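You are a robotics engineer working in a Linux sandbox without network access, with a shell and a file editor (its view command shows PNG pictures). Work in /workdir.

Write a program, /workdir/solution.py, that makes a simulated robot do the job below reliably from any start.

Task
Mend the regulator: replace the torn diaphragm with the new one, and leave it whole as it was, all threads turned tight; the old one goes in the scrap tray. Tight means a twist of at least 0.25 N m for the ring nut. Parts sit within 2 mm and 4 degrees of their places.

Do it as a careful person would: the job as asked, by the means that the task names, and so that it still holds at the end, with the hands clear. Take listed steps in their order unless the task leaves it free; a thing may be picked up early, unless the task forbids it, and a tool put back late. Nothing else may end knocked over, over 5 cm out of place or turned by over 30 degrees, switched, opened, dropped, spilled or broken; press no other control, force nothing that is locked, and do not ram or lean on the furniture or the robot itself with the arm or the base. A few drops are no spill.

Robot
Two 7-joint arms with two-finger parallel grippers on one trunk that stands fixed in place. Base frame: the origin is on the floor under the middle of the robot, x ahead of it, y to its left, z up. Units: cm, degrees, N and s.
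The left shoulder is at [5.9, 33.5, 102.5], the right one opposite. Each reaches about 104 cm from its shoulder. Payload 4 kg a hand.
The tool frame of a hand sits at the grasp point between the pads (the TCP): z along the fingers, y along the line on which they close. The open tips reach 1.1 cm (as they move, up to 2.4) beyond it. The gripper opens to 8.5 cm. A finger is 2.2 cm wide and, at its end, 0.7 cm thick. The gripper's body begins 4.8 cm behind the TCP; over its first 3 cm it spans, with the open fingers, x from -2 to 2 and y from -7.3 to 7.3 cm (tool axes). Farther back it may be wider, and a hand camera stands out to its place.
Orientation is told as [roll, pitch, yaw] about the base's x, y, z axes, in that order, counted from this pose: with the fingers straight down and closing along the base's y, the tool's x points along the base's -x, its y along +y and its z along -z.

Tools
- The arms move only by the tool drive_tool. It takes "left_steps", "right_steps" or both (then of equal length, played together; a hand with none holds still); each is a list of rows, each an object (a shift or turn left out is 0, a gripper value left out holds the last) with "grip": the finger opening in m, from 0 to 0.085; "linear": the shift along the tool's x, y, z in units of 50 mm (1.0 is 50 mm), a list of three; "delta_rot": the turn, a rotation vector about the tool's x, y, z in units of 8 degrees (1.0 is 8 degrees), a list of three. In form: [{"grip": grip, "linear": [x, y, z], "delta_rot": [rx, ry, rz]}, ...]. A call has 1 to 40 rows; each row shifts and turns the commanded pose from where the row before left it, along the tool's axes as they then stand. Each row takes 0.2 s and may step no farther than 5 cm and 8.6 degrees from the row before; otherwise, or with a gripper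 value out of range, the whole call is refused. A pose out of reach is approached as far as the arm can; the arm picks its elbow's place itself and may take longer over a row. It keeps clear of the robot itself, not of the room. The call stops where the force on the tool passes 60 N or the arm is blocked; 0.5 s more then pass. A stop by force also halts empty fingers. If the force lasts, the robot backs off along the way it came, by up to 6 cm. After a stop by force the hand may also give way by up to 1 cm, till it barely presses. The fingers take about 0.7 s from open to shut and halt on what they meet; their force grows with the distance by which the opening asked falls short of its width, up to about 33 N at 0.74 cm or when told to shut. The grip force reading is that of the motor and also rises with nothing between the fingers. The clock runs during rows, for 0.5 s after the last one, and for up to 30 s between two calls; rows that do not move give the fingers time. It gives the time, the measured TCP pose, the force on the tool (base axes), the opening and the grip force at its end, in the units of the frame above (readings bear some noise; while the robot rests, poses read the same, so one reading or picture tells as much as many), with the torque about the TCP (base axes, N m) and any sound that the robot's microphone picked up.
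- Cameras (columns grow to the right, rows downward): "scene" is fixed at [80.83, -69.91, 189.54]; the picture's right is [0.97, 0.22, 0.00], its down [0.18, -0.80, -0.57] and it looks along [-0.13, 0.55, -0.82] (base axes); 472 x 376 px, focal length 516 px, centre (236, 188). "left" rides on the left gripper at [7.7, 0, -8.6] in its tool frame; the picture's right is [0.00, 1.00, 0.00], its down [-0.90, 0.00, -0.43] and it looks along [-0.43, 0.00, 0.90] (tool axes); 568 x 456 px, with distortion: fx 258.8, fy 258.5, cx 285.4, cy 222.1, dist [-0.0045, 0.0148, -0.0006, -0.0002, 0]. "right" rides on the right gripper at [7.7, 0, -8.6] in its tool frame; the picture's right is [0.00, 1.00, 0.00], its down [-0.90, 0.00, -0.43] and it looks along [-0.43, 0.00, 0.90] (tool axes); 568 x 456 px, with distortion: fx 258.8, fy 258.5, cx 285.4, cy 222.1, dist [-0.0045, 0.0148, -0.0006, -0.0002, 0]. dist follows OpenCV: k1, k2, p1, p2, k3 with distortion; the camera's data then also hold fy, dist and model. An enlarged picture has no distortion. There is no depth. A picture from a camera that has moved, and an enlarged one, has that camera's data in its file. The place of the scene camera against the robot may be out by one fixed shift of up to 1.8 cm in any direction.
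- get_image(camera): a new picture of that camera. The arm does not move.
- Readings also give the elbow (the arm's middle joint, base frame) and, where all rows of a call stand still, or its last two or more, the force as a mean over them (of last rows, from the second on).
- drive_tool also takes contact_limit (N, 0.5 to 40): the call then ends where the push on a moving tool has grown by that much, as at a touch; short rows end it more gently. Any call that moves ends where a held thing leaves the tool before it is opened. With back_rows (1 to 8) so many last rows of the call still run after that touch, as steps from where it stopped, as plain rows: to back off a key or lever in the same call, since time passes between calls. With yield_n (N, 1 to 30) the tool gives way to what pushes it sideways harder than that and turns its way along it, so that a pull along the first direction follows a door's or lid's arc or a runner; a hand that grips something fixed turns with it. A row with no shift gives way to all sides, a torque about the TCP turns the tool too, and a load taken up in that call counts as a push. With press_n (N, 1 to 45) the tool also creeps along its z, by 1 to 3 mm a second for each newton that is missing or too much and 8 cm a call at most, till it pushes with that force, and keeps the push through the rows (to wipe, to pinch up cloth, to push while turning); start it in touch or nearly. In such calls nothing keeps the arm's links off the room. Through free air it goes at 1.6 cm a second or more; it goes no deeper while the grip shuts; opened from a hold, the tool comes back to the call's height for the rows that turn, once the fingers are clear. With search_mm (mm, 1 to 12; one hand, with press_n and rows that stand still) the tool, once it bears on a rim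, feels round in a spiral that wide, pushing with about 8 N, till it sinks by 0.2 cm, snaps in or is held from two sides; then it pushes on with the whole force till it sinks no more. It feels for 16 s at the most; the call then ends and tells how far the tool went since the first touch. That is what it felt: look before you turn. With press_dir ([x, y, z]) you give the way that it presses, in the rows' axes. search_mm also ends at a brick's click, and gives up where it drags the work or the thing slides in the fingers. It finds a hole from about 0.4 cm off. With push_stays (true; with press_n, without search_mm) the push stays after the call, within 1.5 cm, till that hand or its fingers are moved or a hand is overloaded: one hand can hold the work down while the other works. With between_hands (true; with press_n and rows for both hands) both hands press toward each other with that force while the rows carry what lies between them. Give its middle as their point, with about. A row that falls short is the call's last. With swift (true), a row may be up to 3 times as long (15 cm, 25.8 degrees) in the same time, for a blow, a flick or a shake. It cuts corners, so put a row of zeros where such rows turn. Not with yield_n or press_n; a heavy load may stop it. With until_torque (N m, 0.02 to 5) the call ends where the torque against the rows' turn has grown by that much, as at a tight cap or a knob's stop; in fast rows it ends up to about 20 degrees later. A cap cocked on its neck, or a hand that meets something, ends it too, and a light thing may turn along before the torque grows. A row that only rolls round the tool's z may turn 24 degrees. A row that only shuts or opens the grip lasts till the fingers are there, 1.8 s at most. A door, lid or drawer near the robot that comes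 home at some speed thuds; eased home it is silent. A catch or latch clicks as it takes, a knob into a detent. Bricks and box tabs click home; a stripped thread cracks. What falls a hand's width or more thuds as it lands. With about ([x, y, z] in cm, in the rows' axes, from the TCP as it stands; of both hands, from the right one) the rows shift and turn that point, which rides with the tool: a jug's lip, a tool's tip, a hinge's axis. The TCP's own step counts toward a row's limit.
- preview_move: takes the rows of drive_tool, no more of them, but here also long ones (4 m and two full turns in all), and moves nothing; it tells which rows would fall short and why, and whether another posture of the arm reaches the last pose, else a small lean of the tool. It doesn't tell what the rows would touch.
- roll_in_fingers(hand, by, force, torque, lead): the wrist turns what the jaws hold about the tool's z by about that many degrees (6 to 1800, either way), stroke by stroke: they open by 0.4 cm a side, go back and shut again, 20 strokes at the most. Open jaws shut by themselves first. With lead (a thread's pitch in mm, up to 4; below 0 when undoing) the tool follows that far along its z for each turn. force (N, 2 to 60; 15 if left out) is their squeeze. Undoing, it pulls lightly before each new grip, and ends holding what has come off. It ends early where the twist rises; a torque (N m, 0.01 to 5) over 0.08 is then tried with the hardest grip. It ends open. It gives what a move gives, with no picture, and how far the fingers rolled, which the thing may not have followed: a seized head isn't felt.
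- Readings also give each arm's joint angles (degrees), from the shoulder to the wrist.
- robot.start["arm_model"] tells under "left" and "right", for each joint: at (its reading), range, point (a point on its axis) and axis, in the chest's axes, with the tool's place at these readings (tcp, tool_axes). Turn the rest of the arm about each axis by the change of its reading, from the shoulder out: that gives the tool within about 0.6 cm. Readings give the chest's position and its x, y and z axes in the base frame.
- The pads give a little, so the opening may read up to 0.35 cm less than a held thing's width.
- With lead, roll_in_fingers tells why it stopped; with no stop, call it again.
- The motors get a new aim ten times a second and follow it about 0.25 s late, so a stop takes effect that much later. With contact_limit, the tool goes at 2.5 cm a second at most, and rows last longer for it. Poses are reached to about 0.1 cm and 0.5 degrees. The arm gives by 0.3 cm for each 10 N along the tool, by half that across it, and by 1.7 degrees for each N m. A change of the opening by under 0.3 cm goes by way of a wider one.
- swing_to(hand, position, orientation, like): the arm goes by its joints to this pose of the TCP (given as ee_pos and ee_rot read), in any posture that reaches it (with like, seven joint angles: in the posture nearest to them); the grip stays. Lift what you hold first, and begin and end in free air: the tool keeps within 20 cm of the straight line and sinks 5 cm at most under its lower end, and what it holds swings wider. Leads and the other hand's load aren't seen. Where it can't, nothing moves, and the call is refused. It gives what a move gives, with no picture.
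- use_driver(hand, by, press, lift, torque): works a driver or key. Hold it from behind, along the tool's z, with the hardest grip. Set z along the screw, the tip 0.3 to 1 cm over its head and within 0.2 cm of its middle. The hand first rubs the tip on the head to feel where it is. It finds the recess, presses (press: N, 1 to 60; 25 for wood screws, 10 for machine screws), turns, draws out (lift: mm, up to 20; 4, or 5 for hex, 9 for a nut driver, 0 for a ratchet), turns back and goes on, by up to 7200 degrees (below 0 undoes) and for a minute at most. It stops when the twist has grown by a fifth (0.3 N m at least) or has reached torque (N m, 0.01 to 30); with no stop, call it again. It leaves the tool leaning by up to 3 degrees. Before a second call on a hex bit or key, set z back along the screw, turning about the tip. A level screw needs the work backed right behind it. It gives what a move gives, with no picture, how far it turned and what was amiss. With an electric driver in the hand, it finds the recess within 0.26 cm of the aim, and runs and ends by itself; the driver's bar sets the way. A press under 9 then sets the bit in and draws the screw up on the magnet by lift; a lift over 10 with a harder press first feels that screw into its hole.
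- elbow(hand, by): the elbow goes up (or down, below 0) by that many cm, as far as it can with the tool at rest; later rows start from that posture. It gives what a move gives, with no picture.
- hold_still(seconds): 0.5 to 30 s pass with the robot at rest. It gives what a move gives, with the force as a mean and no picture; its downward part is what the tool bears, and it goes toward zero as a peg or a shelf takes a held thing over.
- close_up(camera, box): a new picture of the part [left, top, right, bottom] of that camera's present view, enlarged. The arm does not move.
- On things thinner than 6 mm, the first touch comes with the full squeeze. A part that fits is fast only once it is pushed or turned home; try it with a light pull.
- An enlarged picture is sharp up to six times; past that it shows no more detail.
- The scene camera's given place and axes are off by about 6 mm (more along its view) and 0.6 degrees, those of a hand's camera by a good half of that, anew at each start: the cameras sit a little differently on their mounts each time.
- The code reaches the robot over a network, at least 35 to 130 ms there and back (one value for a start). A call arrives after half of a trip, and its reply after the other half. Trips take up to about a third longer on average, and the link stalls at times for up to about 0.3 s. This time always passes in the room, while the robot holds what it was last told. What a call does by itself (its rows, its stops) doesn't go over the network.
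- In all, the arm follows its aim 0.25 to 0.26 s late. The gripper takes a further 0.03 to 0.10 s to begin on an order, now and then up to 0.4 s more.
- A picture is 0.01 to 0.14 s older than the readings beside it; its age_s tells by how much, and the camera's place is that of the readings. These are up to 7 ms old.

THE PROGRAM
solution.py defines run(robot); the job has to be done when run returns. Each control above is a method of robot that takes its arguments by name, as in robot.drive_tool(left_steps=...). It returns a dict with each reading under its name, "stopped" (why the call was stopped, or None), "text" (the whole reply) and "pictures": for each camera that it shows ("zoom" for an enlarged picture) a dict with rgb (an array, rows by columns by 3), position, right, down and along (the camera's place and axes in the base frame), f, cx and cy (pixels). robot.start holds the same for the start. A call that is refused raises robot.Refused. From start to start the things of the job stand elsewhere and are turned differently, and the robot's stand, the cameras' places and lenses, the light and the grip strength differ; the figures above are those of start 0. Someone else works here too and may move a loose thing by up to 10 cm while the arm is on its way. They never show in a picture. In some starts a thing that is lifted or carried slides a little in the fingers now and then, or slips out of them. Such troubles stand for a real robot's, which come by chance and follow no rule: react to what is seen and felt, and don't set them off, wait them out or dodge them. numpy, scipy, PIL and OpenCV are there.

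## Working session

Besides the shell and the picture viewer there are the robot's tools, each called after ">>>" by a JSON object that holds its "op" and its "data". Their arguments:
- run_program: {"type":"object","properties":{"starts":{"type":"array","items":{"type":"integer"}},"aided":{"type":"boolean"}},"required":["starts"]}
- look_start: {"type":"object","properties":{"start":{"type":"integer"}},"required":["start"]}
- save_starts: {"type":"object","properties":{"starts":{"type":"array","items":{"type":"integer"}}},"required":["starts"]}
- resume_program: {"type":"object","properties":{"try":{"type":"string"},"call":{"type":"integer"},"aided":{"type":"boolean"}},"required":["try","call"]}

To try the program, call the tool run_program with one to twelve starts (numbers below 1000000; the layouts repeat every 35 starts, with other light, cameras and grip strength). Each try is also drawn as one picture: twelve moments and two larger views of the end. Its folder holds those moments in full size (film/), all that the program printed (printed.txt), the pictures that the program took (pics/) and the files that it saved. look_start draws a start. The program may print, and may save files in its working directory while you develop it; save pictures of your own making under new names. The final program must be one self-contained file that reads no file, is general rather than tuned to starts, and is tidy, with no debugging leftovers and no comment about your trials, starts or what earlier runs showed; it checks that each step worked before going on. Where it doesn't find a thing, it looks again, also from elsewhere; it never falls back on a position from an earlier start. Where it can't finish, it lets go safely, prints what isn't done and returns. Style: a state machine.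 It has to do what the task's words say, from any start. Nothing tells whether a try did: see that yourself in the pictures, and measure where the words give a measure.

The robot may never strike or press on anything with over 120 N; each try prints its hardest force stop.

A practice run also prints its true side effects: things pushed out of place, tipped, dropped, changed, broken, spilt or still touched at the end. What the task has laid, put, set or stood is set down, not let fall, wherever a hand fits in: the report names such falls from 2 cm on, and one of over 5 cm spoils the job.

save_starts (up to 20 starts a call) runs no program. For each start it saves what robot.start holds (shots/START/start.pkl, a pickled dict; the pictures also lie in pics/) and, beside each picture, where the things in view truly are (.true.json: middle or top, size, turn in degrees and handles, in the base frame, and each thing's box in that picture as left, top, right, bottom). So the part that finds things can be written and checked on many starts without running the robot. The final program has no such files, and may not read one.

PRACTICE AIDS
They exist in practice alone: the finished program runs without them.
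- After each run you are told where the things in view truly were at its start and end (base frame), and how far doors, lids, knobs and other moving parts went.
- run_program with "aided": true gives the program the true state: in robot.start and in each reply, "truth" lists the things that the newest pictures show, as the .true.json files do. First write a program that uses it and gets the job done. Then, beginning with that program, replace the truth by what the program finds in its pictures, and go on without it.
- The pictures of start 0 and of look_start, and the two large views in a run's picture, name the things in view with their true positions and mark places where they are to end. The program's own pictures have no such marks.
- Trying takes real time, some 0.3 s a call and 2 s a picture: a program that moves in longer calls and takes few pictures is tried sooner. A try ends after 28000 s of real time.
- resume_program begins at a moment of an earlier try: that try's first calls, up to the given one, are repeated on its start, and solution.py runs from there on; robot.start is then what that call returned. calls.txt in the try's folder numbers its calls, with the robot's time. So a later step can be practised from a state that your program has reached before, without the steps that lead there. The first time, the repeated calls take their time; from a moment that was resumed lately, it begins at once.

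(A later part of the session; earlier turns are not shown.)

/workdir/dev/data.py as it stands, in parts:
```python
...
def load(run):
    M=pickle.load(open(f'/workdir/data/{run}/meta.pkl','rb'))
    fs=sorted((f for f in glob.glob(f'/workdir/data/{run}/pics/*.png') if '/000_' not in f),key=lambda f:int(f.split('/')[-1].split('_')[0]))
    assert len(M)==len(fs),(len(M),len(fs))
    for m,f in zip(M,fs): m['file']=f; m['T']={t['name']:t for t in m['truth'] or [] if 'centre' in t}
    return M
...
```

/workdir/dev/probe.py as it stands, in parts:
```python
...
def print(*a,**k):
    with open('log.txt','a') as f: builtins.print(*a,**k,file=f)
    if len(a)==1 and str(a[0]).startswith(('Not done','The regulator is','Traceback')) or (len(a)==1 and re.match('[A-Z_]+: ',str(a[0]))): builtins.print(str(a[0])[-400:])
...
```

```bash
cd /workdir; cat dev/bench.py dev/stray.py dev/shapes.py; cat dev/tumble.py dev/probe.py tmp/plan.py
```

```text
# ---------------------------------------------------------------- what is known of the bench

SEAT_HEIGHT = 5.5       # of the diaphragm's seat over the table
NUT_TIGHT = 5.4         # of the nut's underside when it is screwed home
THREAD_LENGTH, THREAD_PITCH = 0.6, 0.2


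class Grip(NamedTuple):
    """A way to hold a part: the tips go `depth` past the point of its axis at `height`."""
    width: float
    height: float
    depth: float


@dataclass(eq=False)
class Part:
    """A loose part. Its pose is None while nobody knows where it is."""
    name: str
    shape: Shape
    colour: str
    fitted_height: float  # of its underside over the table, when put into the regulator
    slack: float          # felt this much too high, it still counts as in
    grips: tuple
    topples: float        # let go with up to this tilt, it falls on its feet
    lying_tilt: float
    pose: Pose = None
    last_seen: np.ndarray = None

    @property
    def release_tilts(self):
        """The tilts with which it may be let go, best first; laid down, it takes a second round."""
        tilts = [*np.linspace(0.0, self.topples, 2 + int(self.topples // 12))[1:], self.lying_tilt]
        return [0.0] + [sign * tilt for tilt in tilts for sign in (1, -1)]

    @property
    def body(self):
        return Body(self.shape, self.pose)

    @property
    def middle(self):
        return self.pose.at(self.shape.height / 2)


class Bench:
    """The regulator, its parts and what stands round them."""

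    def __init__(self):
        stem, rim = Grip(1.19, 1.6, 0.53), Grip(4.15, 0.2, 0.9)
        self.nut = Part("ring nut", NUT, "brass", NUT_TIGHT + THREAD_LENGTH, 0.28,
                        (Grip(5.68, 0.8, 0.55),), 50.0, 85.0)
        self.bonnet = Part("bonnet", BONNET, "brass", SEAT_HEIGHT + 0.4, 0.3,
                           (Grip(2.97, 2.7, 0.7),), 15.0, 100.0)
        self.spring = Part("spring", SPRING, "coiled", SEAT_HEIGHT + 0.6, 1.1,
                           (Grip(1.95, 1.9, 0.6),), 5.0, 90.0)
        self.new = Part("new diaphragm", DISC, "orange", SEAT_HEIGHT, 0.4, (stem, rim), 50.0, 130.0)
        self.old = Part("torn diaphragm", TORN, "dull", SEAT_HEIGHT, 0.4, (stem, rim), 140.0, 130.0)
        self.whole = [self.new, self.spring, self.bonnet, self.nut]
        self.parts = [*self.whole, self.old]
        self.stack = []  # the parts in the regulator, from the bottom up
        self.in_doubt = False  # whether something may have upset them
        self.foot = self.yaw = self.tray = self.board = self.map = None

    @property
    def table(self):
        return self.foot[2]

    def fitted_pose(self, part):
        return Pose(self.foot + UP * part.fitted_height)

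    def put_in(self, part):
        part.pose = self.fitted_pose(part)
        self.stack.append(part)
        self.in_doubt = False

    def lift_out(self, part):
        if part in self.stack:
            self.stack.remove(part)
        part.pose = None

    def lose(self, part, point):
        self.lift_out(part)
        part.last_seen = point
        self.in_doubt |= span(point - self.foot) < 9.0

    def top(self):
        """The height of the regulator with the parts that are in it."""
        return max([self.table + SEAT_HEIGHT + NECK.height]
                   + [part.pose.base[2] + part.shape.height for part in self.stack])

    def stands_free(self, part):
        """Whether the part is upright on the table, with nothing right beside it."""
        if part.pose.tilt > 4.0 or abs(part.pose.base[2] - self.table) > 0.3:
            return False
        return self.keeps_off(part, part.body, 0.3)

    def keeps_off(self, part, body, distance):
        """Whether the part, filling this body, is so far from all other things."""
        skin = np.vstack(body.hulls())
        return all(solid.distance(skin).min() > distance for solid, _ in self.obstacles(part))

    def settle(self, part):
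        """On the open table a part rests upright or on its side; correct a pose near to that."""
        for tilt in (0.0, part.lying_tilt):
            if abs(part.pose.tilt - tilt) < 20.0:
                axis = turned(tilt * unit(np.cross(UP, part.pose.axis))) @ UP
                body = Body(part.shape, Pose(part.middle - axis * part.shape.height / 2, axis))
                sink = body.lowest - self.table
                body.pose.base[2] -= sink
                if abs(sink) < 0.6 and self.keeps_off(part, body, 0.0):
                    part.pose = body.pose

    def sits_right(self, part):
        """Whether the part is in its place in the regulator; the nut may be screwed down."""
        off = part.pose.base - self.fitted_pose(part).base
        lowest = -0.35 - (THREAD_LENGTH if part is self.nut else 0.0)
        return span(off) < 0.35 and lowest < off[2] < 0.35 and part.pose.tilt < 4.0

    def in_tray(self, part):
        return self.tray is not None and self.tray.distance(flat(part.middle)
                                                            + UP * self.tray.middle[2]) < -0.5

    def housing(self):
        """The regulator's body with its ports."""
        return [Body(NECK, Pose(self.foot + UP * SEAT_HEIGHT)),
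                standing_box(self.foot, self.yaw, 2.6, 2.2, 4.4),
                Body(PORTS, Pose(self.foot + UP * 2.8, towards(self.yaw)))]

    def plate(self, height=0.6):
        return standing_box(self.foot, self.yaw, 6.5, 3.8, height)

    def bodies(self, without=None):
        return [part.body for part in self.parts if part.pose and part is not without]

    def obstacles(self, without=None):
        """The solids on the table, each with the berth that it is given."""
        solids = [(self.board, 2.5)] if self.board else []
        if self.yaw is None:
            return solids
        solids += [*zip(self.housing(), (0.1, 0.5, 0.5)), (self.plate(1.0), 0.2)]
        solids += [(part.body, 0.05 if part in self.stack else 0.9)
                   for part in self.parts if part.pose and part is not without]
        if self.tray:
            middle, axes, half = self.tray
            solids.append((standing_box(middle - UP * half[2], bearing(axes[:, 0]), *half[:2],
                                        TRAY_FLOOR), 0.1))
            for way, side in product(np.eye(3)[:2], (-1, 1)):
                solids.append((Box(middle + axes @ (side * way * (half - 0.15)), axes,
                                   np.where(way, 0.15, half)), 0.9))
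        return solids

    def room(self, points, without=None, care=1.0):
        """How far each point keeps outside the berths of the table and of all that is on it."""
        return np.min([points[..., 2] - self.table - 0.12 * care]
                      + [solid.distance(points) - care * berth
                         for solid, berth in self.obstacles(without)], 0)

    def occluders(self, without=None):
        """The round things that may hide a part's edges."""
        return [solid for solid in self.housing() if isinstance(solid, Body)] + self.bodies(without)

    def explained(self, view, without=None, point=None):
        """The pixels that show the hand, the housing, the leaflet or a part whose place is known.

        Given a point, the grey housing is left out where it lies behind a coloured part there.
        """
        solids = self.housing() + self.bodies(without) + ([self.board] if self.board else [])
        if point is not None and without.colour in view.colours and point[2] > self.table + SEAT_HEIGHT:
            solids = solids[2:]
        return view.hidden | view.cover([hull for solid in solids for hull in solid.hulls(0.15)])

    def exposure(self):
        """For each degree round the regulator: how readily a part would roll off the table there."""
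        reach = np.arange(8.0, 46.0)
        rays = self.foot + reach[:, None] * np.array([towards(turn) for turn in range(360)])[:, None]
        walled = np.zeros(rays.shape[:2], bool)
        for wall in filter(None, (self.board, self.tray)):
            walled |= (wall.distance(rays + UP) < 1.5) & (self.map.at(self.map.bare_radius, rays) == 0)
        off = ~self.map.holds(rays) & ~np.logical_or.accumulate(walled, 1)
        return gaussian_filter1d(0.3 * ~walled.any(1) + off.mean(1), 25.0, mode="wrap")

    def free_spots(self, part, reachable):
        """Roomy places on the bare table near the regulator, on its sheltered side if may be."""
        points = self.map.points[::2, ::2].reshape(-1, 3)
        room = np.min([self.map.at(self.map.bare_radius, points)]
                      + [solid.distance(points + UP * 0.3) for solid, _ in self.obstacles(part)], 0)
        room -= part.shape.radius
        way = points - self.foot
        turn = np.degrees(np.arctan2(way[:, 1], way[:, 0])).astype(int)
        cost = (np.linalg.norm(way, axis=1) + 2.0 * np.maximum(4.0 - room, 0.0)
                + np.maximum(10.0 - self.map.at(self.map.to_edge, points), 0.0)
                + 30.0 * self.exposure()[turn])
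        cost[(room < 1.8) | ~reachable(points)] = np.inf
        spots = []
        while len(spots) < 20 and np.isfinite(cost.min()):
            spots.append(points[cost.argmin()])
            cost[np.linalg.norm(points - spots[-1], axis=1) < 2.0 + 0.3 * len(spots)] = np.inf
        return spots

    def surroundings(self):
        """Points on the table round the regulator, the nearest first."""
        points = [self.foot + radius * towards(self.yaw + turn)
                  for radius, step in ((18.0, 90), (36.0, 45)) for turn in range(0, 360, step)]
        return [self.foot] + [point for point in points if self.map.holds(point)
                              and not (self.board and self.board.distance(point) < 2.0)]

    def stray_points(self, part, views):
        """Where something of the part's colour shows that is not accounted for, the likeliest first."""
        seen = []
        for view in views:
            scale = view.f / (view.position[2] - self.table)
            mask = part_mask(view, part.colour, scale, self.explained(view, part))
            seen += [outline_box(points)[0] for points in blobs(view, mask, self.table + 0.5, 2.0, 45.0)]
        groups = [[other for other in seen if span(point - other) < 2.5]
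                  for point in seen if self.map.holds(point)]
        groups.sort(key=lambda group: span(group[0] - part.last_seen) / 100.0 - len(group))
        return [np.median(group, 0) for group in groups]


# ---------------------------------------------------------------- parts that have gone astray

def part_mask(view, colour, scale, unknown):
    """The pixels that may show a part. Coils show by their texture, dull rubber by its shade too."""
    def disc(size):
        return cv2.getStructuringElement(cv2.MORPH_ELLIPSE, (int(size * scale) | 1,) * 2)
    if colour in view.colours:
        mask, thinnest = view.colours[colour], 0.25
    else:
        light = np.log(cv2.GaussianBlur(view.rgb.mean(2), (0, 0), 0.02 * scale + 0.3) + 20.0)
        mask, thinnest = np.hypot(*np.gradient(light)) * scale > 0.8, 1.0
        if colour == "dull":
            mask |= light < cv2.morphologyEx(light, cv2.MORPH_CLOSE, np.ones(disc(5.5).shape)) - 0.3
        mask &= ~(view.colours["red"] | view.colours["blue"])
    mask = cv2.morphologyEx((mask & ~unknown).astype(np.uint8), cv2.MORPH_CLOSE, disc(0.35))
    for contour in cv2.findContours(mask, cv2.RETR_CCOMP, cv2.CHAIN_APPROX_NONE)[0]:
        if cv2.contourArea(contour) < 16.0 * scale ** 2:
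            cv2.drawContours(mask, [contour], -1, 1, -1)
    return cv2.morphologyEx(mask, cv2.MORPH_OPEN, disc(thinnest)) > 0


def patch_near(view, mask, point):
    """The convex outline, filled, of the patch of the mask that is large and near the point."""
    scale = view.scale(point)
    joined = cv2.dilate(mask.astype(np.uint8), np.ones((int(0.5 * scale) | 1,) * 2))
    count, labels, stats, centres = cv2.connectedComponentsWithStats(joined)
    if count < 2:
        return None
    off = np.linalg.norm(centres[1:] - view.project(point), axis=1) / scale
    label = 1 + np.argmax(stats[1:, cv2.CC_STAT_AREA] / (4.0 + off ** 2))
    outline = cv2.convexHull(np.argwhere(mask & (labels == label))[:, ::-1].astype(np.int32))
    return cv2.fillConvexPoly(np.zeros(mask.shape, np.uint8), outline, 1) > 0


def poses_by_outline(part, views, unknowns, point):
    """Poses at which a part's outline covers what shows near the point, each with its overlap."""
    overlaps, across, pulls = [], np.zeros((3, 3)), np.zeros(3)
    for view, unknown in zip(views, unknowns):
        patch = patch_near(view, part_mask(view, part.colour, view.scale(point), unknown), point)
        if patch is not None:
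            overlaps.append(Overlap(view, patch, unknown, point, 12.0))
            ray = view.ray(np.argwhere(patch).mean(0)[::-1])
            across += np.eye(3) - np.outer(ray, ray)
            pulls += view.position - ray * (ray @ view.position)
    if len(overlaps) < 2:
        return []
    middle = np.linalg.solve(across + 1e-3 * np.eye(3), pulls + 1e-3 * point)
    shape = Shape(part.shape.tiers[:1], ()) if part.colour == "orange" else part.shape

    def pose(axis, x):
        axis = Pose(middle, axis).frame @ turned([x[3], x[4], 0.0]) @ UP
        return Pose(middle + x[:3] - axis * shape.height / 2, axis)

    def cover(axis, x):
        corners = np.vstack(Body(shape, pose(axis, x)).hulls(0.06))
        return np.mean([overlap([corners]) for overlap in overlaps])
    axes = [UP, -UP] + [turned(tilt * towards(turn)) @ UP
                        for tilt in (40, 90, 135) for turn in range(0, 360, 45)]
    found = []
    for axis in sorted(axes, key=lambda axis: -cover(axis, np.zeros(5)))[:4]:
        x, fit = climb(lambda x: cover(axis, x), [0.4, 0.4, 0.6, 12.0, 12.0])
        found.append((pose(axis, x), fit))
    return sorted(found, key=lambda item: -item[1])


def upended(pose, height):
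    return Pose(pose.at(height), -pose.axis)


def seat_is_empty(bench, views):
    """Whether the brass ring at the bottom of the regulator's neck shows from above."""
    view = min(views, key=lambda view: span(view.position - bench.foot))
    ring = [bench.foot + 0.39 * towards(turn) + UP * (SEAT_HEIGHT + 0.1) for turn in range(0, 360, 15)]
    return np.mean(view.lookup(view.colours["brass"], view.project(ring))) > 0.4


def evidence(views, shape, pose, others):
    """The share of a shape's edges that the views, each by itself, bear out; and their number."""
    counts = [len(Tracer(view, shape, pose, others).pixels) for view in views]
    shares = [fit_shape([view], shape, pose, 0.03 * view.axes.T[:2], (), others)[1] for view in views]
    return np.dot(shares, counts) / max(sum(counts), 1), sum(counts)


def locate(bench, part, views, point):
    """The pose of a part that lies any way up near the point, or None if it is not there."""
    shape, others = part.shape, bench.occluders(part)
    unknowns = [bench.explained(view, part, point) for view in views]
    outlines = [item for item in poses_by_outline(part, views, unknowns, point) if item[1] > 0.55]
    seeds = []
    if part is not bench.spring:
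        thickness = shape.tiers[0][1] if part is bench.new else shape.height
        seeds = [(pose, 0.25 * np.eye(3)) for found, _ in outlines[:2]
                 for pose in (found, upended(found, thickness))]
    if span(point - bench.foot) < 1.0 and not (part is bench.old and seat_is_empty(bench, views)):
        home = bench.fitted_pose(part)
        seeds.append((home, 0.1 * np.eye(3)))
        if part is not bench.spring:
            seeds.append((Pose(home.at(1.5)), np.diag([0.4, 0.4, 1.5])))
    found = []
    for seed, shifts in seeds:
        pose, agreement = fit_shape(views, shape, seed, shifts, 7.0 * seed.frame.T[:2], others)
        if agreement > 0.33:
            share, count = evidence(views, shape, pose, others)
            if share > 0.46:
                found.append((pose, 1.0 + (share - 0.4) * count))
    found += [(pose, fit) for pose, fit in outlines if fit > 0.7]
    for pose, _ in sorted(found, key=lambda item: -item[1]):
        if Body(shape, pose).lowest > bench.table - 0.5:
            return upended(pose, shape.height) if part is bench.spring and pose.tilt > 90 else pose
    return None


NUT = Shape(tiers=((0.0, 1.3, 2.5, 2.73), (1.3, 1.58, 1.64, 2.73)),
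            rings=((2.785, 1.62, 0.0, ANY), (2.825, 0.1, 0.0, WARMER), (1.57, 1.625, 0.0, ANY),
                   (2.47, 0.0, 0.0, ANY)))
BONNET = Shape(tiers=((0.0, 0.68, 0.0, 2.04), (0.68, 4.12, 0.0, 1.43), (4.12, 4.44, 0.0, 1.2),
                      (4.44, 4.6, 0.0, 0.62)),
               rings=((2.11, 0.44, 0.0, WARMER), (2.075, 0.72, 0.0, ANY), (1.465, 4.15, 0.0, ANY),
                      (1.247, 4.47, 0.0, ANY), (0.673, 4.635, 0.0, COOLER)),
               walls=((1.48, 1.0, 3.7, ANY),))
SPRING = Shape(tiers=((0.0, 2.9, 0.74, 0.9), (2.9, 3.4, 0.8, 0.84)),
               rings=((0.835, 3.15, 0.06, LIGHTER), (0.835, 3.15, -0.06, DARKER),
                      (0.835, 0.25, -0.12, DARKER)),
               walls=((0.955, 0.4, 2.8, ANY),))
DISC = Shape(tiers=((0.0, 0.35, 0.0, 2.02), (0.35, 0.49, 0.0, 1.28), (0.49, 2.2, 0.0, 0.54)),
             rings=((2.06, 0.385, 0.0, WARMER), (1.33, 0.52, 0.0, COOLER), (0.49, 2.17, 0.1, ANY)))
TORN = Shape(DISC.tiers, tuple(ring[:3] + (ANY,) for ring in DISC.rings))
NECK = Shape(tiers=((-1.5, 0.88, 2.24, 2.42),), rings=())
PORTS = Shape(tiers=((-6.1, 6.1, 0.0, 1.25),), rings=())
WHOLE_TOP = NUT.with_part(BONNET, 0.5)


# ---- development only: tumbles parts on purpose, to practise the recovery
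RNG=np.random.default_rng()
_next3=Job.next_step
def sabotage(self,part,kind,x):
    b=self.bench; spots=self.spots(part); print('  SABOTAGE',part.name,kind,x)
    tilts=[x,-x] if kind=='tilt' else [0]
    keep=part.topples; part.topples=180
    try:
        if not self.hand.hold: self.fetch(part,spots,tilts)
        goal,axes=self.drop(spots,tilts+[np.sign(x)*60])
    finally: part.topples=keep
    h=self.hand
    if kind=='tilt': goal=goal+UP*1.2
    if kind=='fall': goal=goal+UP*x
    if kind=='off': goal=flat(b.foot)+UP*(b.top()+1.)+x*unit(flat(goal-b.foot)); axes=h.aim_axes
    h.travel(h.hold.tool_point(goal,axes),axes); h.set_grip(h.hold.width+1.5); h.force(8); h.check_hold()
def next_step3(self):
    s=_next3(self); part=s[1] or (self.bench.old if s[0] is State.SCRAP else None); b=self.bench
    if s[0] is State.SEARCH:
        t=_true(part)
        if t and t['centre'][2]<60: return State.DONE,None
    if s[0] in(State.LAY_ASIDE,State.SCRAP,State.FIT) and PLAN.get(part.name) and not b.in_doubt*len(b.stack):
        ok=(self.hand.hold and abs(self.hand.hold.slant)<30) or part in b.stack or (part.pose and b.stands_free(part))
        if ok:
            try: sabotage(self,part,*PLAN[part.name].pop(0))
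            except Trouble as e: print('  (sabotage) '+str(e))
            return self.next_step()
    if s[0] is State.FIT and not any(PLAN.values()) and all(b.stands_free(p) for p in b.whole if p not in b.stack) and STOP: return State.DONE,None
    return s
Job.next_step=next_step3
MOST_VISITS=20


# ---- development probe (not part of the final program)
import pickle, time, traceback, re
np.set_printoptions(precision=2, suppress=True, linewidth=200)
import builtins
def print(*a,**k):
    with open('log.txt','a') as f: builtins.print(*a,**k,file=f)
    if len(a)==1 and str(a[0]).startswith(('Not done','The regulator is','Traceback')) or (len(a)==1 and re.match('[A-Z_]+: ',str(a[0]))): builtins.print(str(a[0])[-400:])
META=[]; TRUTH={}; JOB=[None]; TAG=['']
NAMES={'new diaphragm':'diaphragm'}
def _true(part):
    t=TRUTH.get(NAMES.get(part.name,part.name)); return t
_call=Link.call
def call(self,control,**k):
    r=_call(self,control,**k)
    for t in r.get('truth') or []:
        if 'centre' in t: TRUTH[t['name']]=t
    if control in('get_image','close_up'):
        pic=list(r['pictures'].values())[0]; J=JOB[0]; b=J.bench
        META.append(dict(tag=TAG[0],cam=k['camera'],pic={a:v for a,v in pic.items() if a!='rgb'},truth=r.get('truth'),
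            mount=J.hand.camera.mount.copy() if J.hand else None,
            bench=dict(foot=b.foot,yaw=b.yaw,tray=b.tray and tuple(b.tray),board=b.board and tuple(b.board),poses={p.name:p.pose and (p.pose.base,p.pose.axis) for p in b.parts},stack=[p.name for p in b.stack]),
            now={a:v for a,v in self.now.items() if a not in('pictures','truth','text','arm_model')}))
        pickle.dump(META,open('meta.pkl','wb'))
    elif control=='drive_tool':
        x=[l for l in r['text'].split('\n') if not l.startswith(('left_','right_','t:','chest','left joints','right joints')) and 'times; it has' not in l and 'as much as was asked' not in l and 'torque grew' not in l]
        if x: print('   !',r.get('t'),[l[:110] for l in x])
    return r
Link.call=call
_fit=fit_shape
def fit_shape(views,shape,guess,shifts,turns=(),others=(),mount=None):
    p,q=_fit(views,shape,guess,shifts,turns,others,mount)
    n={NUT:'ring nut',BONNET:'bonnet',SPRING:'spring',DISC:'diaphragm',TORN:'torn diaphragm',WHOLE_TOP:'ring nut'}.get(shape); t=TRUTH.get(n)
    e='' if not t or t['tilt']>3 else 'err %s'%(p.base-[*t['centre'][:2],t['foot_top_z'][0]])
    if VERBOSE or q<.6: print('    fit#%d'%len(META),n,len(views),'q %.2f'%q,'d',p.base-guess.base,'tilt %.1f'%p.tilt,e,'' if mount is None else mount)
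    return p,q
_lower=Hand.lower
def lower(self,h,*a):
    _lower(self,h,*a); print('    lower %.2f'%self.height_over(h))
_roll=Hand.roll
def roll(self,d,*a,**k):
    t=self.present_twist(); r=_roll(self,d,*a,**k)
    if d<0 and self.gap<6: print('    roll %.0f -> %.0f'%(d,self.present_twist()-t),self.reading('wrist_torque'),self.reading('gripper_force'))
    return r
Hand.roll=roll
Hand.lower=lower
_next=Job.next_step
def next_step(self):
    s=_next(self); TAG[0]=s[0].name+' '+(s[1].name if s[1] else '')
    print('%.0f'%self.link.now['t'],TAG[0],end='\n' if VERBOSE else '; '); return s
Job.next_step=next_step
_drop=Job.drop
def drop(self,g,t):
    r=_drop(self,g,t)
    if VERBOSE: print('    drop',self.hand.side,r[0],'slant %.0f lean %.0f twist %.0f'%(self.hand.hold.slant,angle(r[1][:,2],-UP),self.hand.twist(*r)))
    return r
Job.drop=drop
VERBOSE=True
def run(robot):
    JOB[0]=Job(robot); t=time.process_time()
    try: JOB[0].run()
    except Exception: print(traceback.format_exc()[-1500:])
    print('cpu %.0f'%(time.process_time()-t))
_locate=locate
def locate(bench,part,views,point):
    t0=time.process_time(); p=_locate(bench,part,views,point); t=_true(part)
    META[-1]['locate']=(part.name,point); pickle.dump(META,open('meta.pkl','wb'))
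    print('  LOCATE#%d'%len(META),part.name,'at',point,'->',None if p is None else (p.at(part.shape.height/2),'tilt %.0f'%p.tilt),'true',t and (t['centre'],t['tilt']),'%.1fs'%(time.process_time()-t0))
    return p

PLAN={'bonnet':[('tilt',90)],'spring':[('tilt',85)],'torn diaphragm':[('tilt',100)],'new diaphragm':[('tilt',100)]}; STOP=True
```

```bash
cd /workdir; tail -30 runs/031_start0/calls.txt | cut -c1-400; cat runs/031_start0/printed.txt | cut -c1-600
```

```text
146 267.3 s drive_tool
147 270.9 s drive_tool
148 271.9 s drive_tool
149 273.7 s drive_tool
150 274.7 s drive_tool
151 276.4 s drive_tool
152 280.4 s drive_tool
153 281.6 s drive_tool
154 282.6 s drive_tool
155 284.8 s drive_tool
156 286.2 s drive_tool
157 287.6 s drive_tool
158 288.8 s drive_tool
159 290.0 s drive_tool
160 294.1 s drive_tool
161 294.2 s get_image
162 295.0 s drive_tool
163 297.1 s drive_tool
164 297.2 s get_image
165 300.9 s drive_tool
166 301.9 s drive_tool
167 302.1 s close_up
168 305.9 s drive_tool
169 306.7 s drive_tool
170 306.8 s close_up
171 307.7 s drive_tool
172 309.5 s drive_tool
173 310.3 s drive_tool
174 311.1 s drive_tool
175 312.0 s drive_tool
SEARCH: the arm did not get there
SEARCH: the arm did not get there
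Not done: the new diaphragm is not in its place; the spring is not in its place; the bonnet is not in its place; the ring nut is not in its place; the torn diaphragm is not in the scrap tray; the ring nut is not tightened
```

View /workdir/runs/031_start0/film.png

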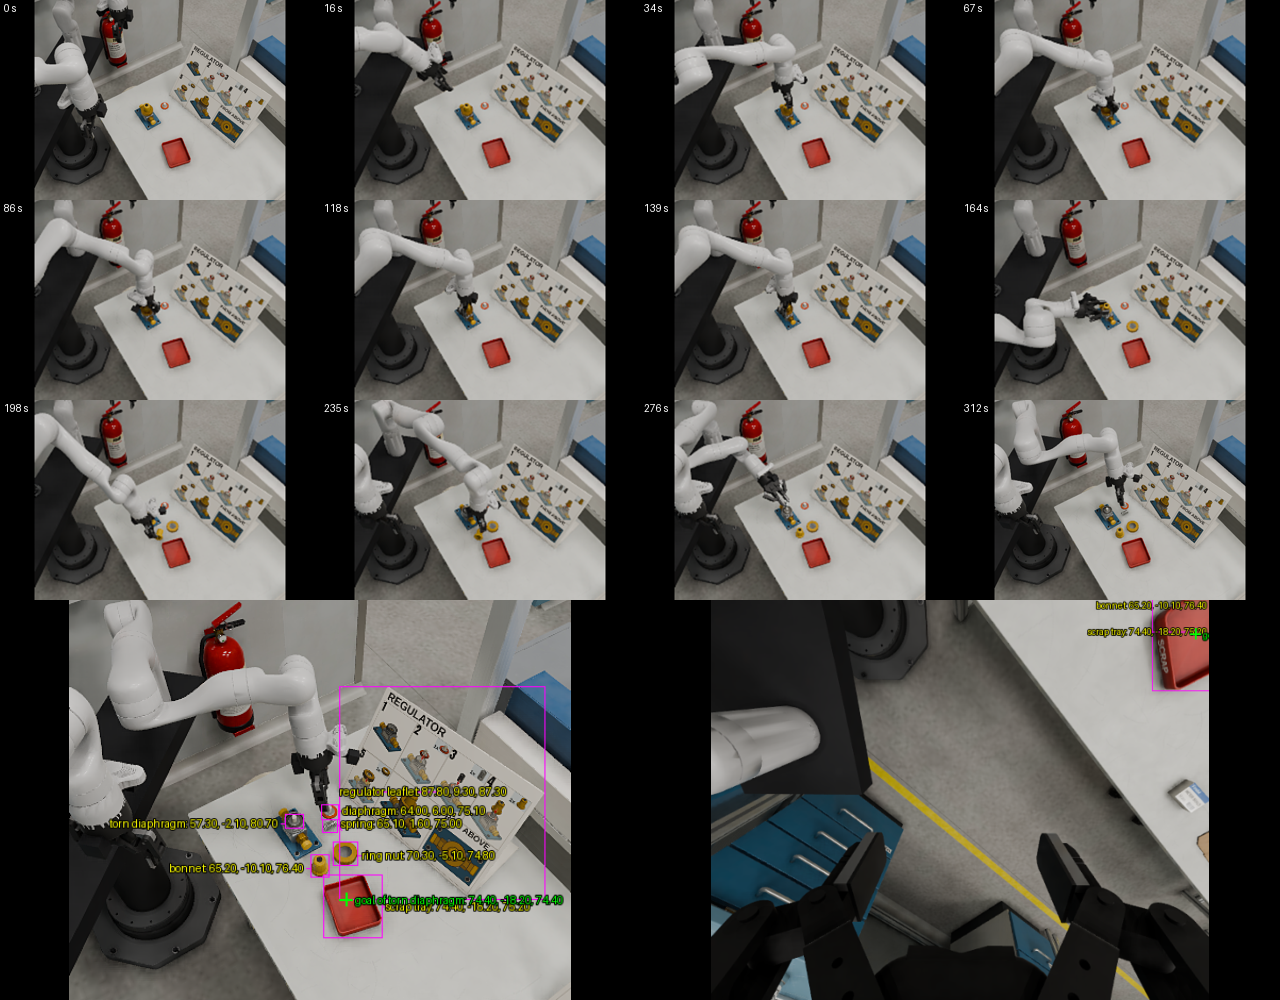

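```bash
cd /workdir; cat > tmp/t20.py <<'E'
import pickle,numpy as np,sys
np.set_printoptions(precision=1,suppress=True,linewidth=200)
M=pickle.load(open('data/031_0/meta.pkl' if __import__('os').path.exists('data/031_0/meta.pkl') else 'runs/031_start0/meta.pkl','rb'))
for i,m in enumerate(M):
    n=m['now']; s=m['cam'] if m['cam']!='scene' else 'left'
    print(i,m['tag'],s,'%.0f'%n['t'],np.array(n[s+'_ee_pos']),np.array(n[s+'_ee_rot']),np.array(n[s+'_joint angles']),np.array(n[s+'_elbow']))
E
python3 tmp/t20.py; python3 - <<'E'
import pickle,glob
s=pickle.load(open(glob.glob('/workdir/shots/*/start.pkl')[0],'rb'))
import pprint; pprint.pprint(s['arm_model'])
E
```

```text
0 SURVEY  left 0 [ 42.5  17.5 107.5] [0. 0. 0.] [ -6.   15.5 -38.1  86.6   9.6  81.2 147.4] [ 16.6  35.  143.2]
1 SURVEY  right 9 [ 58.  -15.4 107.8] [  -0.1   31.8 -140.2] [-21.6  18.7 -42.7  92.2   0.4  44.3  23.3] [ 18.  -38.4 142.3]
2 SURVEY  right 12 [ 49.4   0.4 107.6] [   0.2   32.  -163.8] [ 26.2  15.7 -26.1  93.   32.5  49.4 -50. ] [ 16.  -28.6 142.9]
3 SURVEY  right 18 [51.4 -5.8 96.4] [   0.1   30.2 -148.9] [  3.7  21.5 -35.6 109.9  34.2  25.3 -30.6] [ 21.3 -32.5 141.4]
4 SURVEY  right 18 [51.4 -5.8 96.4] [   0.1   30.2 -148.9] [  3.7  21.5 -35.6 109.9  34.2  25.3 -30.6] [ 21.3 -32.5 141.4]
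5 SURVEY  right 22 [58.4 -2.9 90.2] [ -0.1  -9.9 145.9] [ 16.1  53.1 -24.   54.   10.1  79.7 -68. ] [ 38.4 -24.2 127.9]
6 SURVEY  right 29 [57.2 -2.1 96.5] [ 0.1 -0.1 81.1] [  27.8   43.7   -7.2   56.7    4.9   79.9 -132.8] [ 31.9 -20.3 133. ]
7 SURVEY  right 29 [57.2 -2.1 96.5] [ 0.1 -0.1 81.1] [  27.8   43.7   -7.2   56.7    4.9   79.9 -132.8] [ 31.9 -20.3 133. ]
8 SURVEY  right 34 [57.3 -2.  89.5] [  -0.1    0.  -149.1] [ 16.   50.8 -33.8  63.3  26.7  73.1 -16.4] [ 37.1 -24.9 129.4]
9 SURVEY  right 38 [57.2 -2.2 90.5] [  0.1   0.1 -83.7] [ 10.7  54.1 -48.9  62.7  38.6  78.   42.5] [ 39.2 -27.5 127.5]
10 SURVEY  right 41 [57.3 -2.2 96.5] [  0.2   0.1 -19. ] [  9.1  54.9 -60.9  55.7  45.5  89.5 105.6] [ 39.8 -28.4 127. ]
11 SURVEY  right 41 [57.3 -2.2 96.5] [  0.2   0.1 -19. ] [  9.1  54.9 -60.9  55.7  45.5  89.5 105.6] [ 39.8 -28.4 127. ]
12 SURVEY  right 45 [58.6 -4.4 89.8] [  0.   25.2 -58.6] [ -6.   64.6 -63.6  58.9  29.6  78.1  81. ] [ 43.6 -37.7 121.1]
13 LAY_ASIDE ring nut right 154 [70.3 -5.1 83.1] [ -0.1  -0.1 -23.9] [ 25.3  67.6   8.2  30.6  -7.5  82.1 135. ] [ 41.2 -17.1 118.2]
14 SEARCH bonnet right 186 [ 61.6 -23.2  90. ] [   0.1   31.9 -148.8] [  9.   28.9  10.1 108.6 -56.4  24.3  78.6] [ 26.1 -30.3 139.5]
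15 SEARCH bonnet right 188 [55.7 -6.3 90.1] [   0.1   32.2 -172.5] [ 70.1  35.7  50.  110.  -43.6  19.1  12.6] [ 15.2  -9.7 136.3]
16 SEARCH bonnet right 194 [ 65.5 -11.6  83.5] [ 0.  -5.  80.5] [ 41.9  63.8  62.1  63.9 -58.8  79.7 -86.8] [ 34.8  -8.3 120.4]
17 SEARCH bonnet right 198 [ 62.8 -11.9  83. ] [   0.    20.  -159.7] [ 44.4  46.1  40.2  94.5 -52.2  36.5  41.6] [ 28.3 -12.2 131.1]
18 SEARCH bonnet right 204 [ 65.1 -10.4  83.6] [  0.   -5.1 -39.7] [ 31.8  53.6  19.6  62.9 -12.6  63.1 125.6] [ 35.4 -15.6 127.5]
19 LAY_ASIDE bonnet left 218 [59.4 -4.5 87.5] [ -0.1  30.1 144.9] [ 31.2  39.1  -6.   93.   12.1  18.3 -10.3] [ 29.3  20.  135.2]
20 LAY_ASIDE bonnet left 218 [59.4 -4.5 87.5] [ -0.1  30.1 144.9] [ 31.2  39.1  -6.   93.   12.1  18.3 -10.3] [ 29.3  20.  135.2]
21 LAY_ASIDE bonnet left 222 [61.8 -6.9 83.2] [ 0.  -9.9 80.1] [ 36.3  71.6 -17.3  23.7  24.6  91.1  56.5] [ 38.4   9.8 115.8]
22 LAY_ASIDE bonnet left 227 [63.6 -7.3 87.4] [ 0.3  0.1 14.9] [ 30.8  69.6 -27.1  21.4  25.4  91.4 124.7] [ 40.   13.5 117.4]
23 LAY_ASIDE bonnet left 227 [63.6 -7.3 87.4] [ 0.3  0.1 14.9] [ 30.8  69.6 -27.1  21.4  25.4  91.4 124.7] [ 40.   13.5 117.4]
24 LAY_ASIDE bonnet left 232 [64.4 -7.9 81.4] [ -0.1   0.  145.2] [ 32.4  72.9 -15.1  23.2  14.6  84.7  -3.5] [ 40.3  12.1 115.1]
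25 LAY_ASIDE bonnet left 235 [64.4 -8.  81.5] [   0.1    0.  -149.9] [ 33.6  72.   -7.3  24.    6.9  84.  -66.7] [ 39.6  11.4 115.5]
26 LAY_ASIDE bonnet left 239 [63.5 -7.3 87.3] [  0.   -0.2 -85. ] [  35.    67.2    0.9   23.7   -1.    89.  -129.6] [ 38.   11.2 118.7]
27 LAY_ASIDE bonnet left 239 [63.5 -7.3 87.3] [  0.   -0.2 -85. ] [  35.    67.2    0.9   23.7   -1.    89.  -129.6] [ 38.   11.2 118.7]
28 LAY_ASIDE bonnet left 242 [62.1 -8.9 82. ] [   0.1   25.1 -124.8] [  48.8   74.1    9.2   23.1   15.8   88.  -102.3] [ 33.2   3.1 114. ]
29 LAY_ASIDE bonnet left 265 [ 58.  -14.2  79.7] [   0.1   70.  -150.3] [  77.9   84.1   36.    45.3   35.1   70.7 -115.9] [ 15.5  -7.9 106.5]
30 SEARCH spring left 294 [55.1 -2.7 90. ] [  0.   31.8 164.7] [  86.1   78.8  105.6  101.8   86.8  -76.1 -145.6] [  9.9  -8.2 110. ]
31 SEARCH spring left 297 [63.4 13.3 91. ] [ -0.1  31.9 140.4] [ 56.   70.   97.5 101.3  79.2 -90.8 -94.3] [ 29.3   0.8 116.3]
32 SEARCH spring left 302 [64.9  1.7 83.5] [-0.1 -5.2 32.6] [ 53.7  81.5  99.5  53.   93.9 -98.3 -32.1] [ 31.6   0.1 107.9]
33 SEARCH spring left 307 [62.7  3.4 83. ] [ -0.1  20.3 152.5] [  65.2   81.1   97.6   88.    82.9  -84.9 -128.9] [ 24.6  -4.3 108.2]
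{'left': {'at': [-19.06, 25.57, -48.56, 83.08, 19.18, 79.85, 149.94],
          'axis': [[0.0, 0.0, -1.0],
                   [-0.3265, 0.9452, 0.0],
                   [0.408, 0.141, 0.902],
                   [0.423, 0.8464, -0.3236],
                   [0.8524, -0.4928, -0.175],
                   [0.5005, 0.8657, 0.0],
                   [0.0011, -0.0007, -1.0]],
          'point': [[6.0, 33.0, -12.84],
                    [5.82, 33.51, 0.0],
                    [14.2, 37.08, 18.98],
                    [22.51, 39.5, 38.16],
                    [40.01, 28.69, 34.72],
                    [49.03, 23.46, 32.87],
                    [49.04, 23.43, 16.12]],
          'range': [[-175.0, 175.0],
                    [-126.0, 126.0],
                    [-175.0, 175.0],
                    [2.0, 145.0],
                    [-175.0, 175.0],
                    [-117.0, 117.0],
                    [-175.0, 175.0]],
          'slides': [False, False, False, False, False, False, False],
          'tcp': [49.06, 23.42, 1.92],
          'tool_axes': [[-1.0, -0.0004, -0.0011],
                        [-0.0004, 1.0, -0.0007],
                        [0.0011, -0.0007, -1.0]]},
 'right': {'at': [-23.06, 17.36, -57.98, 89.44, 14.81, 81.4, 144.04],
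           'axis': [[0.0, 0.0, 1.0],
                    [0.3917, 0.9201, 0.0],
                    [-0.2745, 0.1169, -0.9545],
                    [-0.5368, 0.8049, 0.2529],
                    [-0.8005, -0.5806, 0.1489],
                    [-0.5871, 0.8095, 0.0002],
                    [-0.0004, -0.0005, 1.0]],
           'point': [[6.0, -33.0, -12.84],
                     [5.79, -33.49, 0.0],
                     [11.31, -36.54, 20.08],
                     [16.75, -38.48, 40.32],
                     [33.09, -25.87, 37.38],
                     [41.56, -19.71, 35.8],
                     [41.55, -19.68, 19.06]],
           'range': [[-175.0, 175.0],
                     [-126.0, 126.0],
                     [-175.0, 175.0],
                     [2.0, 145.0],
                     [-175.0, 175.0],
                     [-117.0, 117.0],
                     [-175.0, 175.0]],
           'slides': [False, False, False, False, False, False, False],
           'tcp': [41.56, -19.68, 4.85],
           'tool_axes': [[-1.0, 0.0001, -0.0004],
                         [0.0001, 1.0, 0.0005],
                         [0.0004, 0.0005, -1.0]]}}
```

```bash
cd /workdir; cat dev/camera.py; cat tmp/ed.py; grep -n "BOARD" dev/*.py | head
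```

```text
# ---------------------------------------------------------------- pictures

class View:
    """A picture freed of distortion, with the place of its camera and of the hand under it."""

    def __init__(self, picture, mount=np.zeros(6), hand=None):
        self.rgb = np.ascontiguousarray(picture["rgb"])
        self.f = float(picture["f"])
        self.centre = np.array([picture["cx"], picture["cy"]], float) - 0.5
        self.blank = np.zeros(self.rgb.shape[:2], bool)
        if picture.get("dist") is not None:
            lens = np.array([[self.f, 0, self.centre[0]],
                             [0, picture.get("fy", self.f), self.centre[1]], [0, 0, 1]])
            plain = lens.copy()
            plain[1, 1] = self.f
            self.rgb, filled = (
                cv2.undistort(image, lens, np.array(picture["dist"], float), None, plain)
                for image in (self.rgb, np.ones(self.blank.shape, np.float32)))
            self.blank = cv2.erode(filled, np.ones((5, 5))) < 0.99
        self.size = np.array(self.rgb.shape[1::-1])
        self.given_position = np.array(picture["position"], float)
        self.given_axes = Rotation.from_matrix(np.column_stack(
            [picture["right"], picture["down"], picture["along"]])).as_matrix()
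        self.hand = hand
        self.remount(mount)

    def remount(self, mount):
        """Correct the camera's given place by a shift and a turn in its own axes."""
        self.position = self.given_position + self.given_axes @ mount[:3]
        self.axes = self.given_axes @ turned(mount[3:])

    def project(self, points):
        local = (np.asarray(points) - self.position) @ self.axes
        return self.centre + self.f * local[..., :2] / np.maximum(local[..., 2:], 0.5)

    def ray(self, pixels):
        across = (np.asarray(pixels, float) - self.centre) / self.f
        return unit(np.concatenate([across, np.ones_like(across[..., :1])], -1) @ self.axes.T)

    def on_level(self, pixels, height):
        ray = self.ray(pixels)
        return self.position + ray * (height - self.position[2]) / np.minimum(ray[..., 2:], -1e-3)

    def scale(self, point):
        """Pixels to the centimetre at this point."""
        return self.f / max((point - self.position) @ self.axes[:, 2], 0.5)

    def inside(self, pixels, border=0):
        return np.all((pixels >= border) & (pixels <= self.size - 1 - border), -1)

    def lookup(self, image, pixels):
        """The image's values at the nearest pixels."""
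        index = np.clip(np.rint(pixels), 0, self.size - 1).astype(int)
        return image[index[..., 1], index[..., 0]]

    def cover(self, hulls):
        """The pixels covered by convex bodies, each given by its corners."""
        mask = np.zeros(self.rgb.shape[:2], np.uint8)
        for corners in hulls:
            pixels = np.rint(8 * self.project(corners).clip(-4000, 4000)).astype(np.int32)
            cv2.fillConvexPoly(mask, cv2.convexHull(pixels), 1, shift=3)
        return mask > 0

    @cached_property
    def hidden(self):
        """The pixels that show nothing, or the hand that carries the camera."""
        if self.hand is None:
            return self.blank
        point, axes, gap = self.hand
        return self.blank | self.cover([point + corners @ axes.T for corners in hand_blocks(gap)])

    @cached_property
    def colours(self):
        """Masks of the telling colours, with the light's own cast taken out."""
        rgb = cv2.GaussianBlur(self.rgb, (0, 0), 0.7).astype(np.float32) + 1.0
        top, low = rgb.max(2), rgb.min(2)
        pale = (top > 90) & (low > 0.75 * top)
        if pale.mean() > 0.05:
            cast = np.median(rgb[pale], 0)
            rgb *= cast.mean() / cast
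        hue, depth, value = cv2.split(cv2.cvtColor(rgb, cv2.COLOR_RGB2HSV))
        hue, lit = wrap(hue), value > 35
        return {"brass": lit & (hue > 27) & (hue < 60) & (depth > 0.17),
                "orange": lit & (hue > 9) & (hue <= 27) & (depth > 0.35),
                "red": lit & (hue > -14) & (hue <= 11) & (depth > 0.25),
                "blue": lit & (hue > -175) & (hue < -135) & (depth > 0.16),
                "grey": (depth < 0.25) | ~lit}

    @cached_property
    def busy(self):
        """The pixels at which the lightness changes sharply."""
        light = np.log(cv2.GaussianBlur(self.rgb.astype(np.float32).mean(2), (0, 0), 1.2) + 20.0)
        return np.hypot(*np.gradient(light)) > 0.018

    @cached_property
    def tones(self):
        """Lightness and warmth of colour, the two cues for edges."""
        rgb = np.sqrt(cv2.GaussianBlur(self.rgb.astype(np.float32), (0, 0), 1.0) / 255.0)
        return np.dstack([rgb.mean(2), rgb[..., 0] - rgb[..., 2]])


def block(xs, ys, zs):
    return np.array([(x, y, z) for x in xs for y in ys for z in zs], float)


def hand_blocks(gap):
    """The hand as its camera sees it: convex blocks in the tool's axes."""
    tip, half = tip_reach(gap), gap / 2
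    finger = [block((-1.15, 1.15), (half - 0.05, half + 0.85), (tip - 3.9, tip + 0.05)),
              block((-1.0, 1.0), (half + 0.3, half + 1.75), (tip - 3.9, tip - 0.5)),
              np.vstack([block((-1.6, 1.6), (half + 0.1, half + 2.3), (tip - 3.6,)),
                         block((-2.0, 2.0), (1.0, 7.3), (-6.0, -8.0))])]
    return finger + [corners * [1, -1, 1] for corners in finger] + [
        block((-3.2, 3.2), (-4.0, 4.0), (-6.2, -8.0))]


class Camera:
    """The camera on a hand. Its place follows from the tool's, with a mount that is measured."""

    def __init__(self, link, arm):
        self.link, self.arm = link, arm
        self.lens = View(link.now["pictures"][arm.side])
        self.offset = arm.axes.T @ (self.lens.position - arm.position)
        self.turn = arm.axes.T @ self.lens.axes
        self.mount = np.zeros(6)
        self.measured = False

    def view(self, picture):
        point, axes = self.arm.position, self.arm.axes
        right, down, along = (axes @ self.turn).T
        picture = dict(picture, position=point + axes @ self.offset,
                       right=right, down=down, along=along)
        return View(picture, self.mount, (point, axes, self.arm.gap))

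    def wide(self):
        return self.view(self.link.call("get_image", camera=self.arm.side)["pictures"][self.arm.side])

    def close(self, point, radius):
        """An enlarged picture of what lies within `radius` of the point."""
        local = (self.arm.axes.T @ (point - self.arm.position) - self.offset) @ self.turn
        scale = self.lens.f / max(local[2], 3.0)
        half = np.minimum(radius * scale * np.array([1.25, 1.0]), self.lens.size / 2 - 1)
        middle = np.clip(self.lens.centre + scale * local[:2], half, self.lens.size - half)
        box = np.concatenate([middle - half, middle + half]).astype(int).tolist()
        return self.view(self.link.call("close_up", camera=self.arm.side, box=box)["pictures"]["zoom"])
def sub(f,a,b):
    f='/workdir/dev/'+f+'.py'; s=open(f).read(); assert s.count(a)==1,(f,a,s.count(a)); open(f,'w').write(s.replace(a,b))
def between(f,a,b,new):
    f='/workdir/dev/'+f+'.py'; s=open(f).read(); i=s.index(a); j=s.index(b,i) if b else len(s); open(f,'w').write(s[:i]+new+s[j:])
dev/find.py:8:BOARD_LENGTH, BOARD_HEIGHT = 44.0, 27.0
dev/find.py:180:    ends = np.array([min(first - 5.0, last - BOARD_LENGTH), max(last + 5.0, first + BOARD_LENGTH)])
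dev/find.py:181:    top = max(np.percentile(face[:, 2], 98) + 3.0, table + BOARD_HEIGHT)
dev/job.py:216:            height = max(self.hands[0].start_height, hint[2] + BOARD_HEIGHT + 5.0)
```

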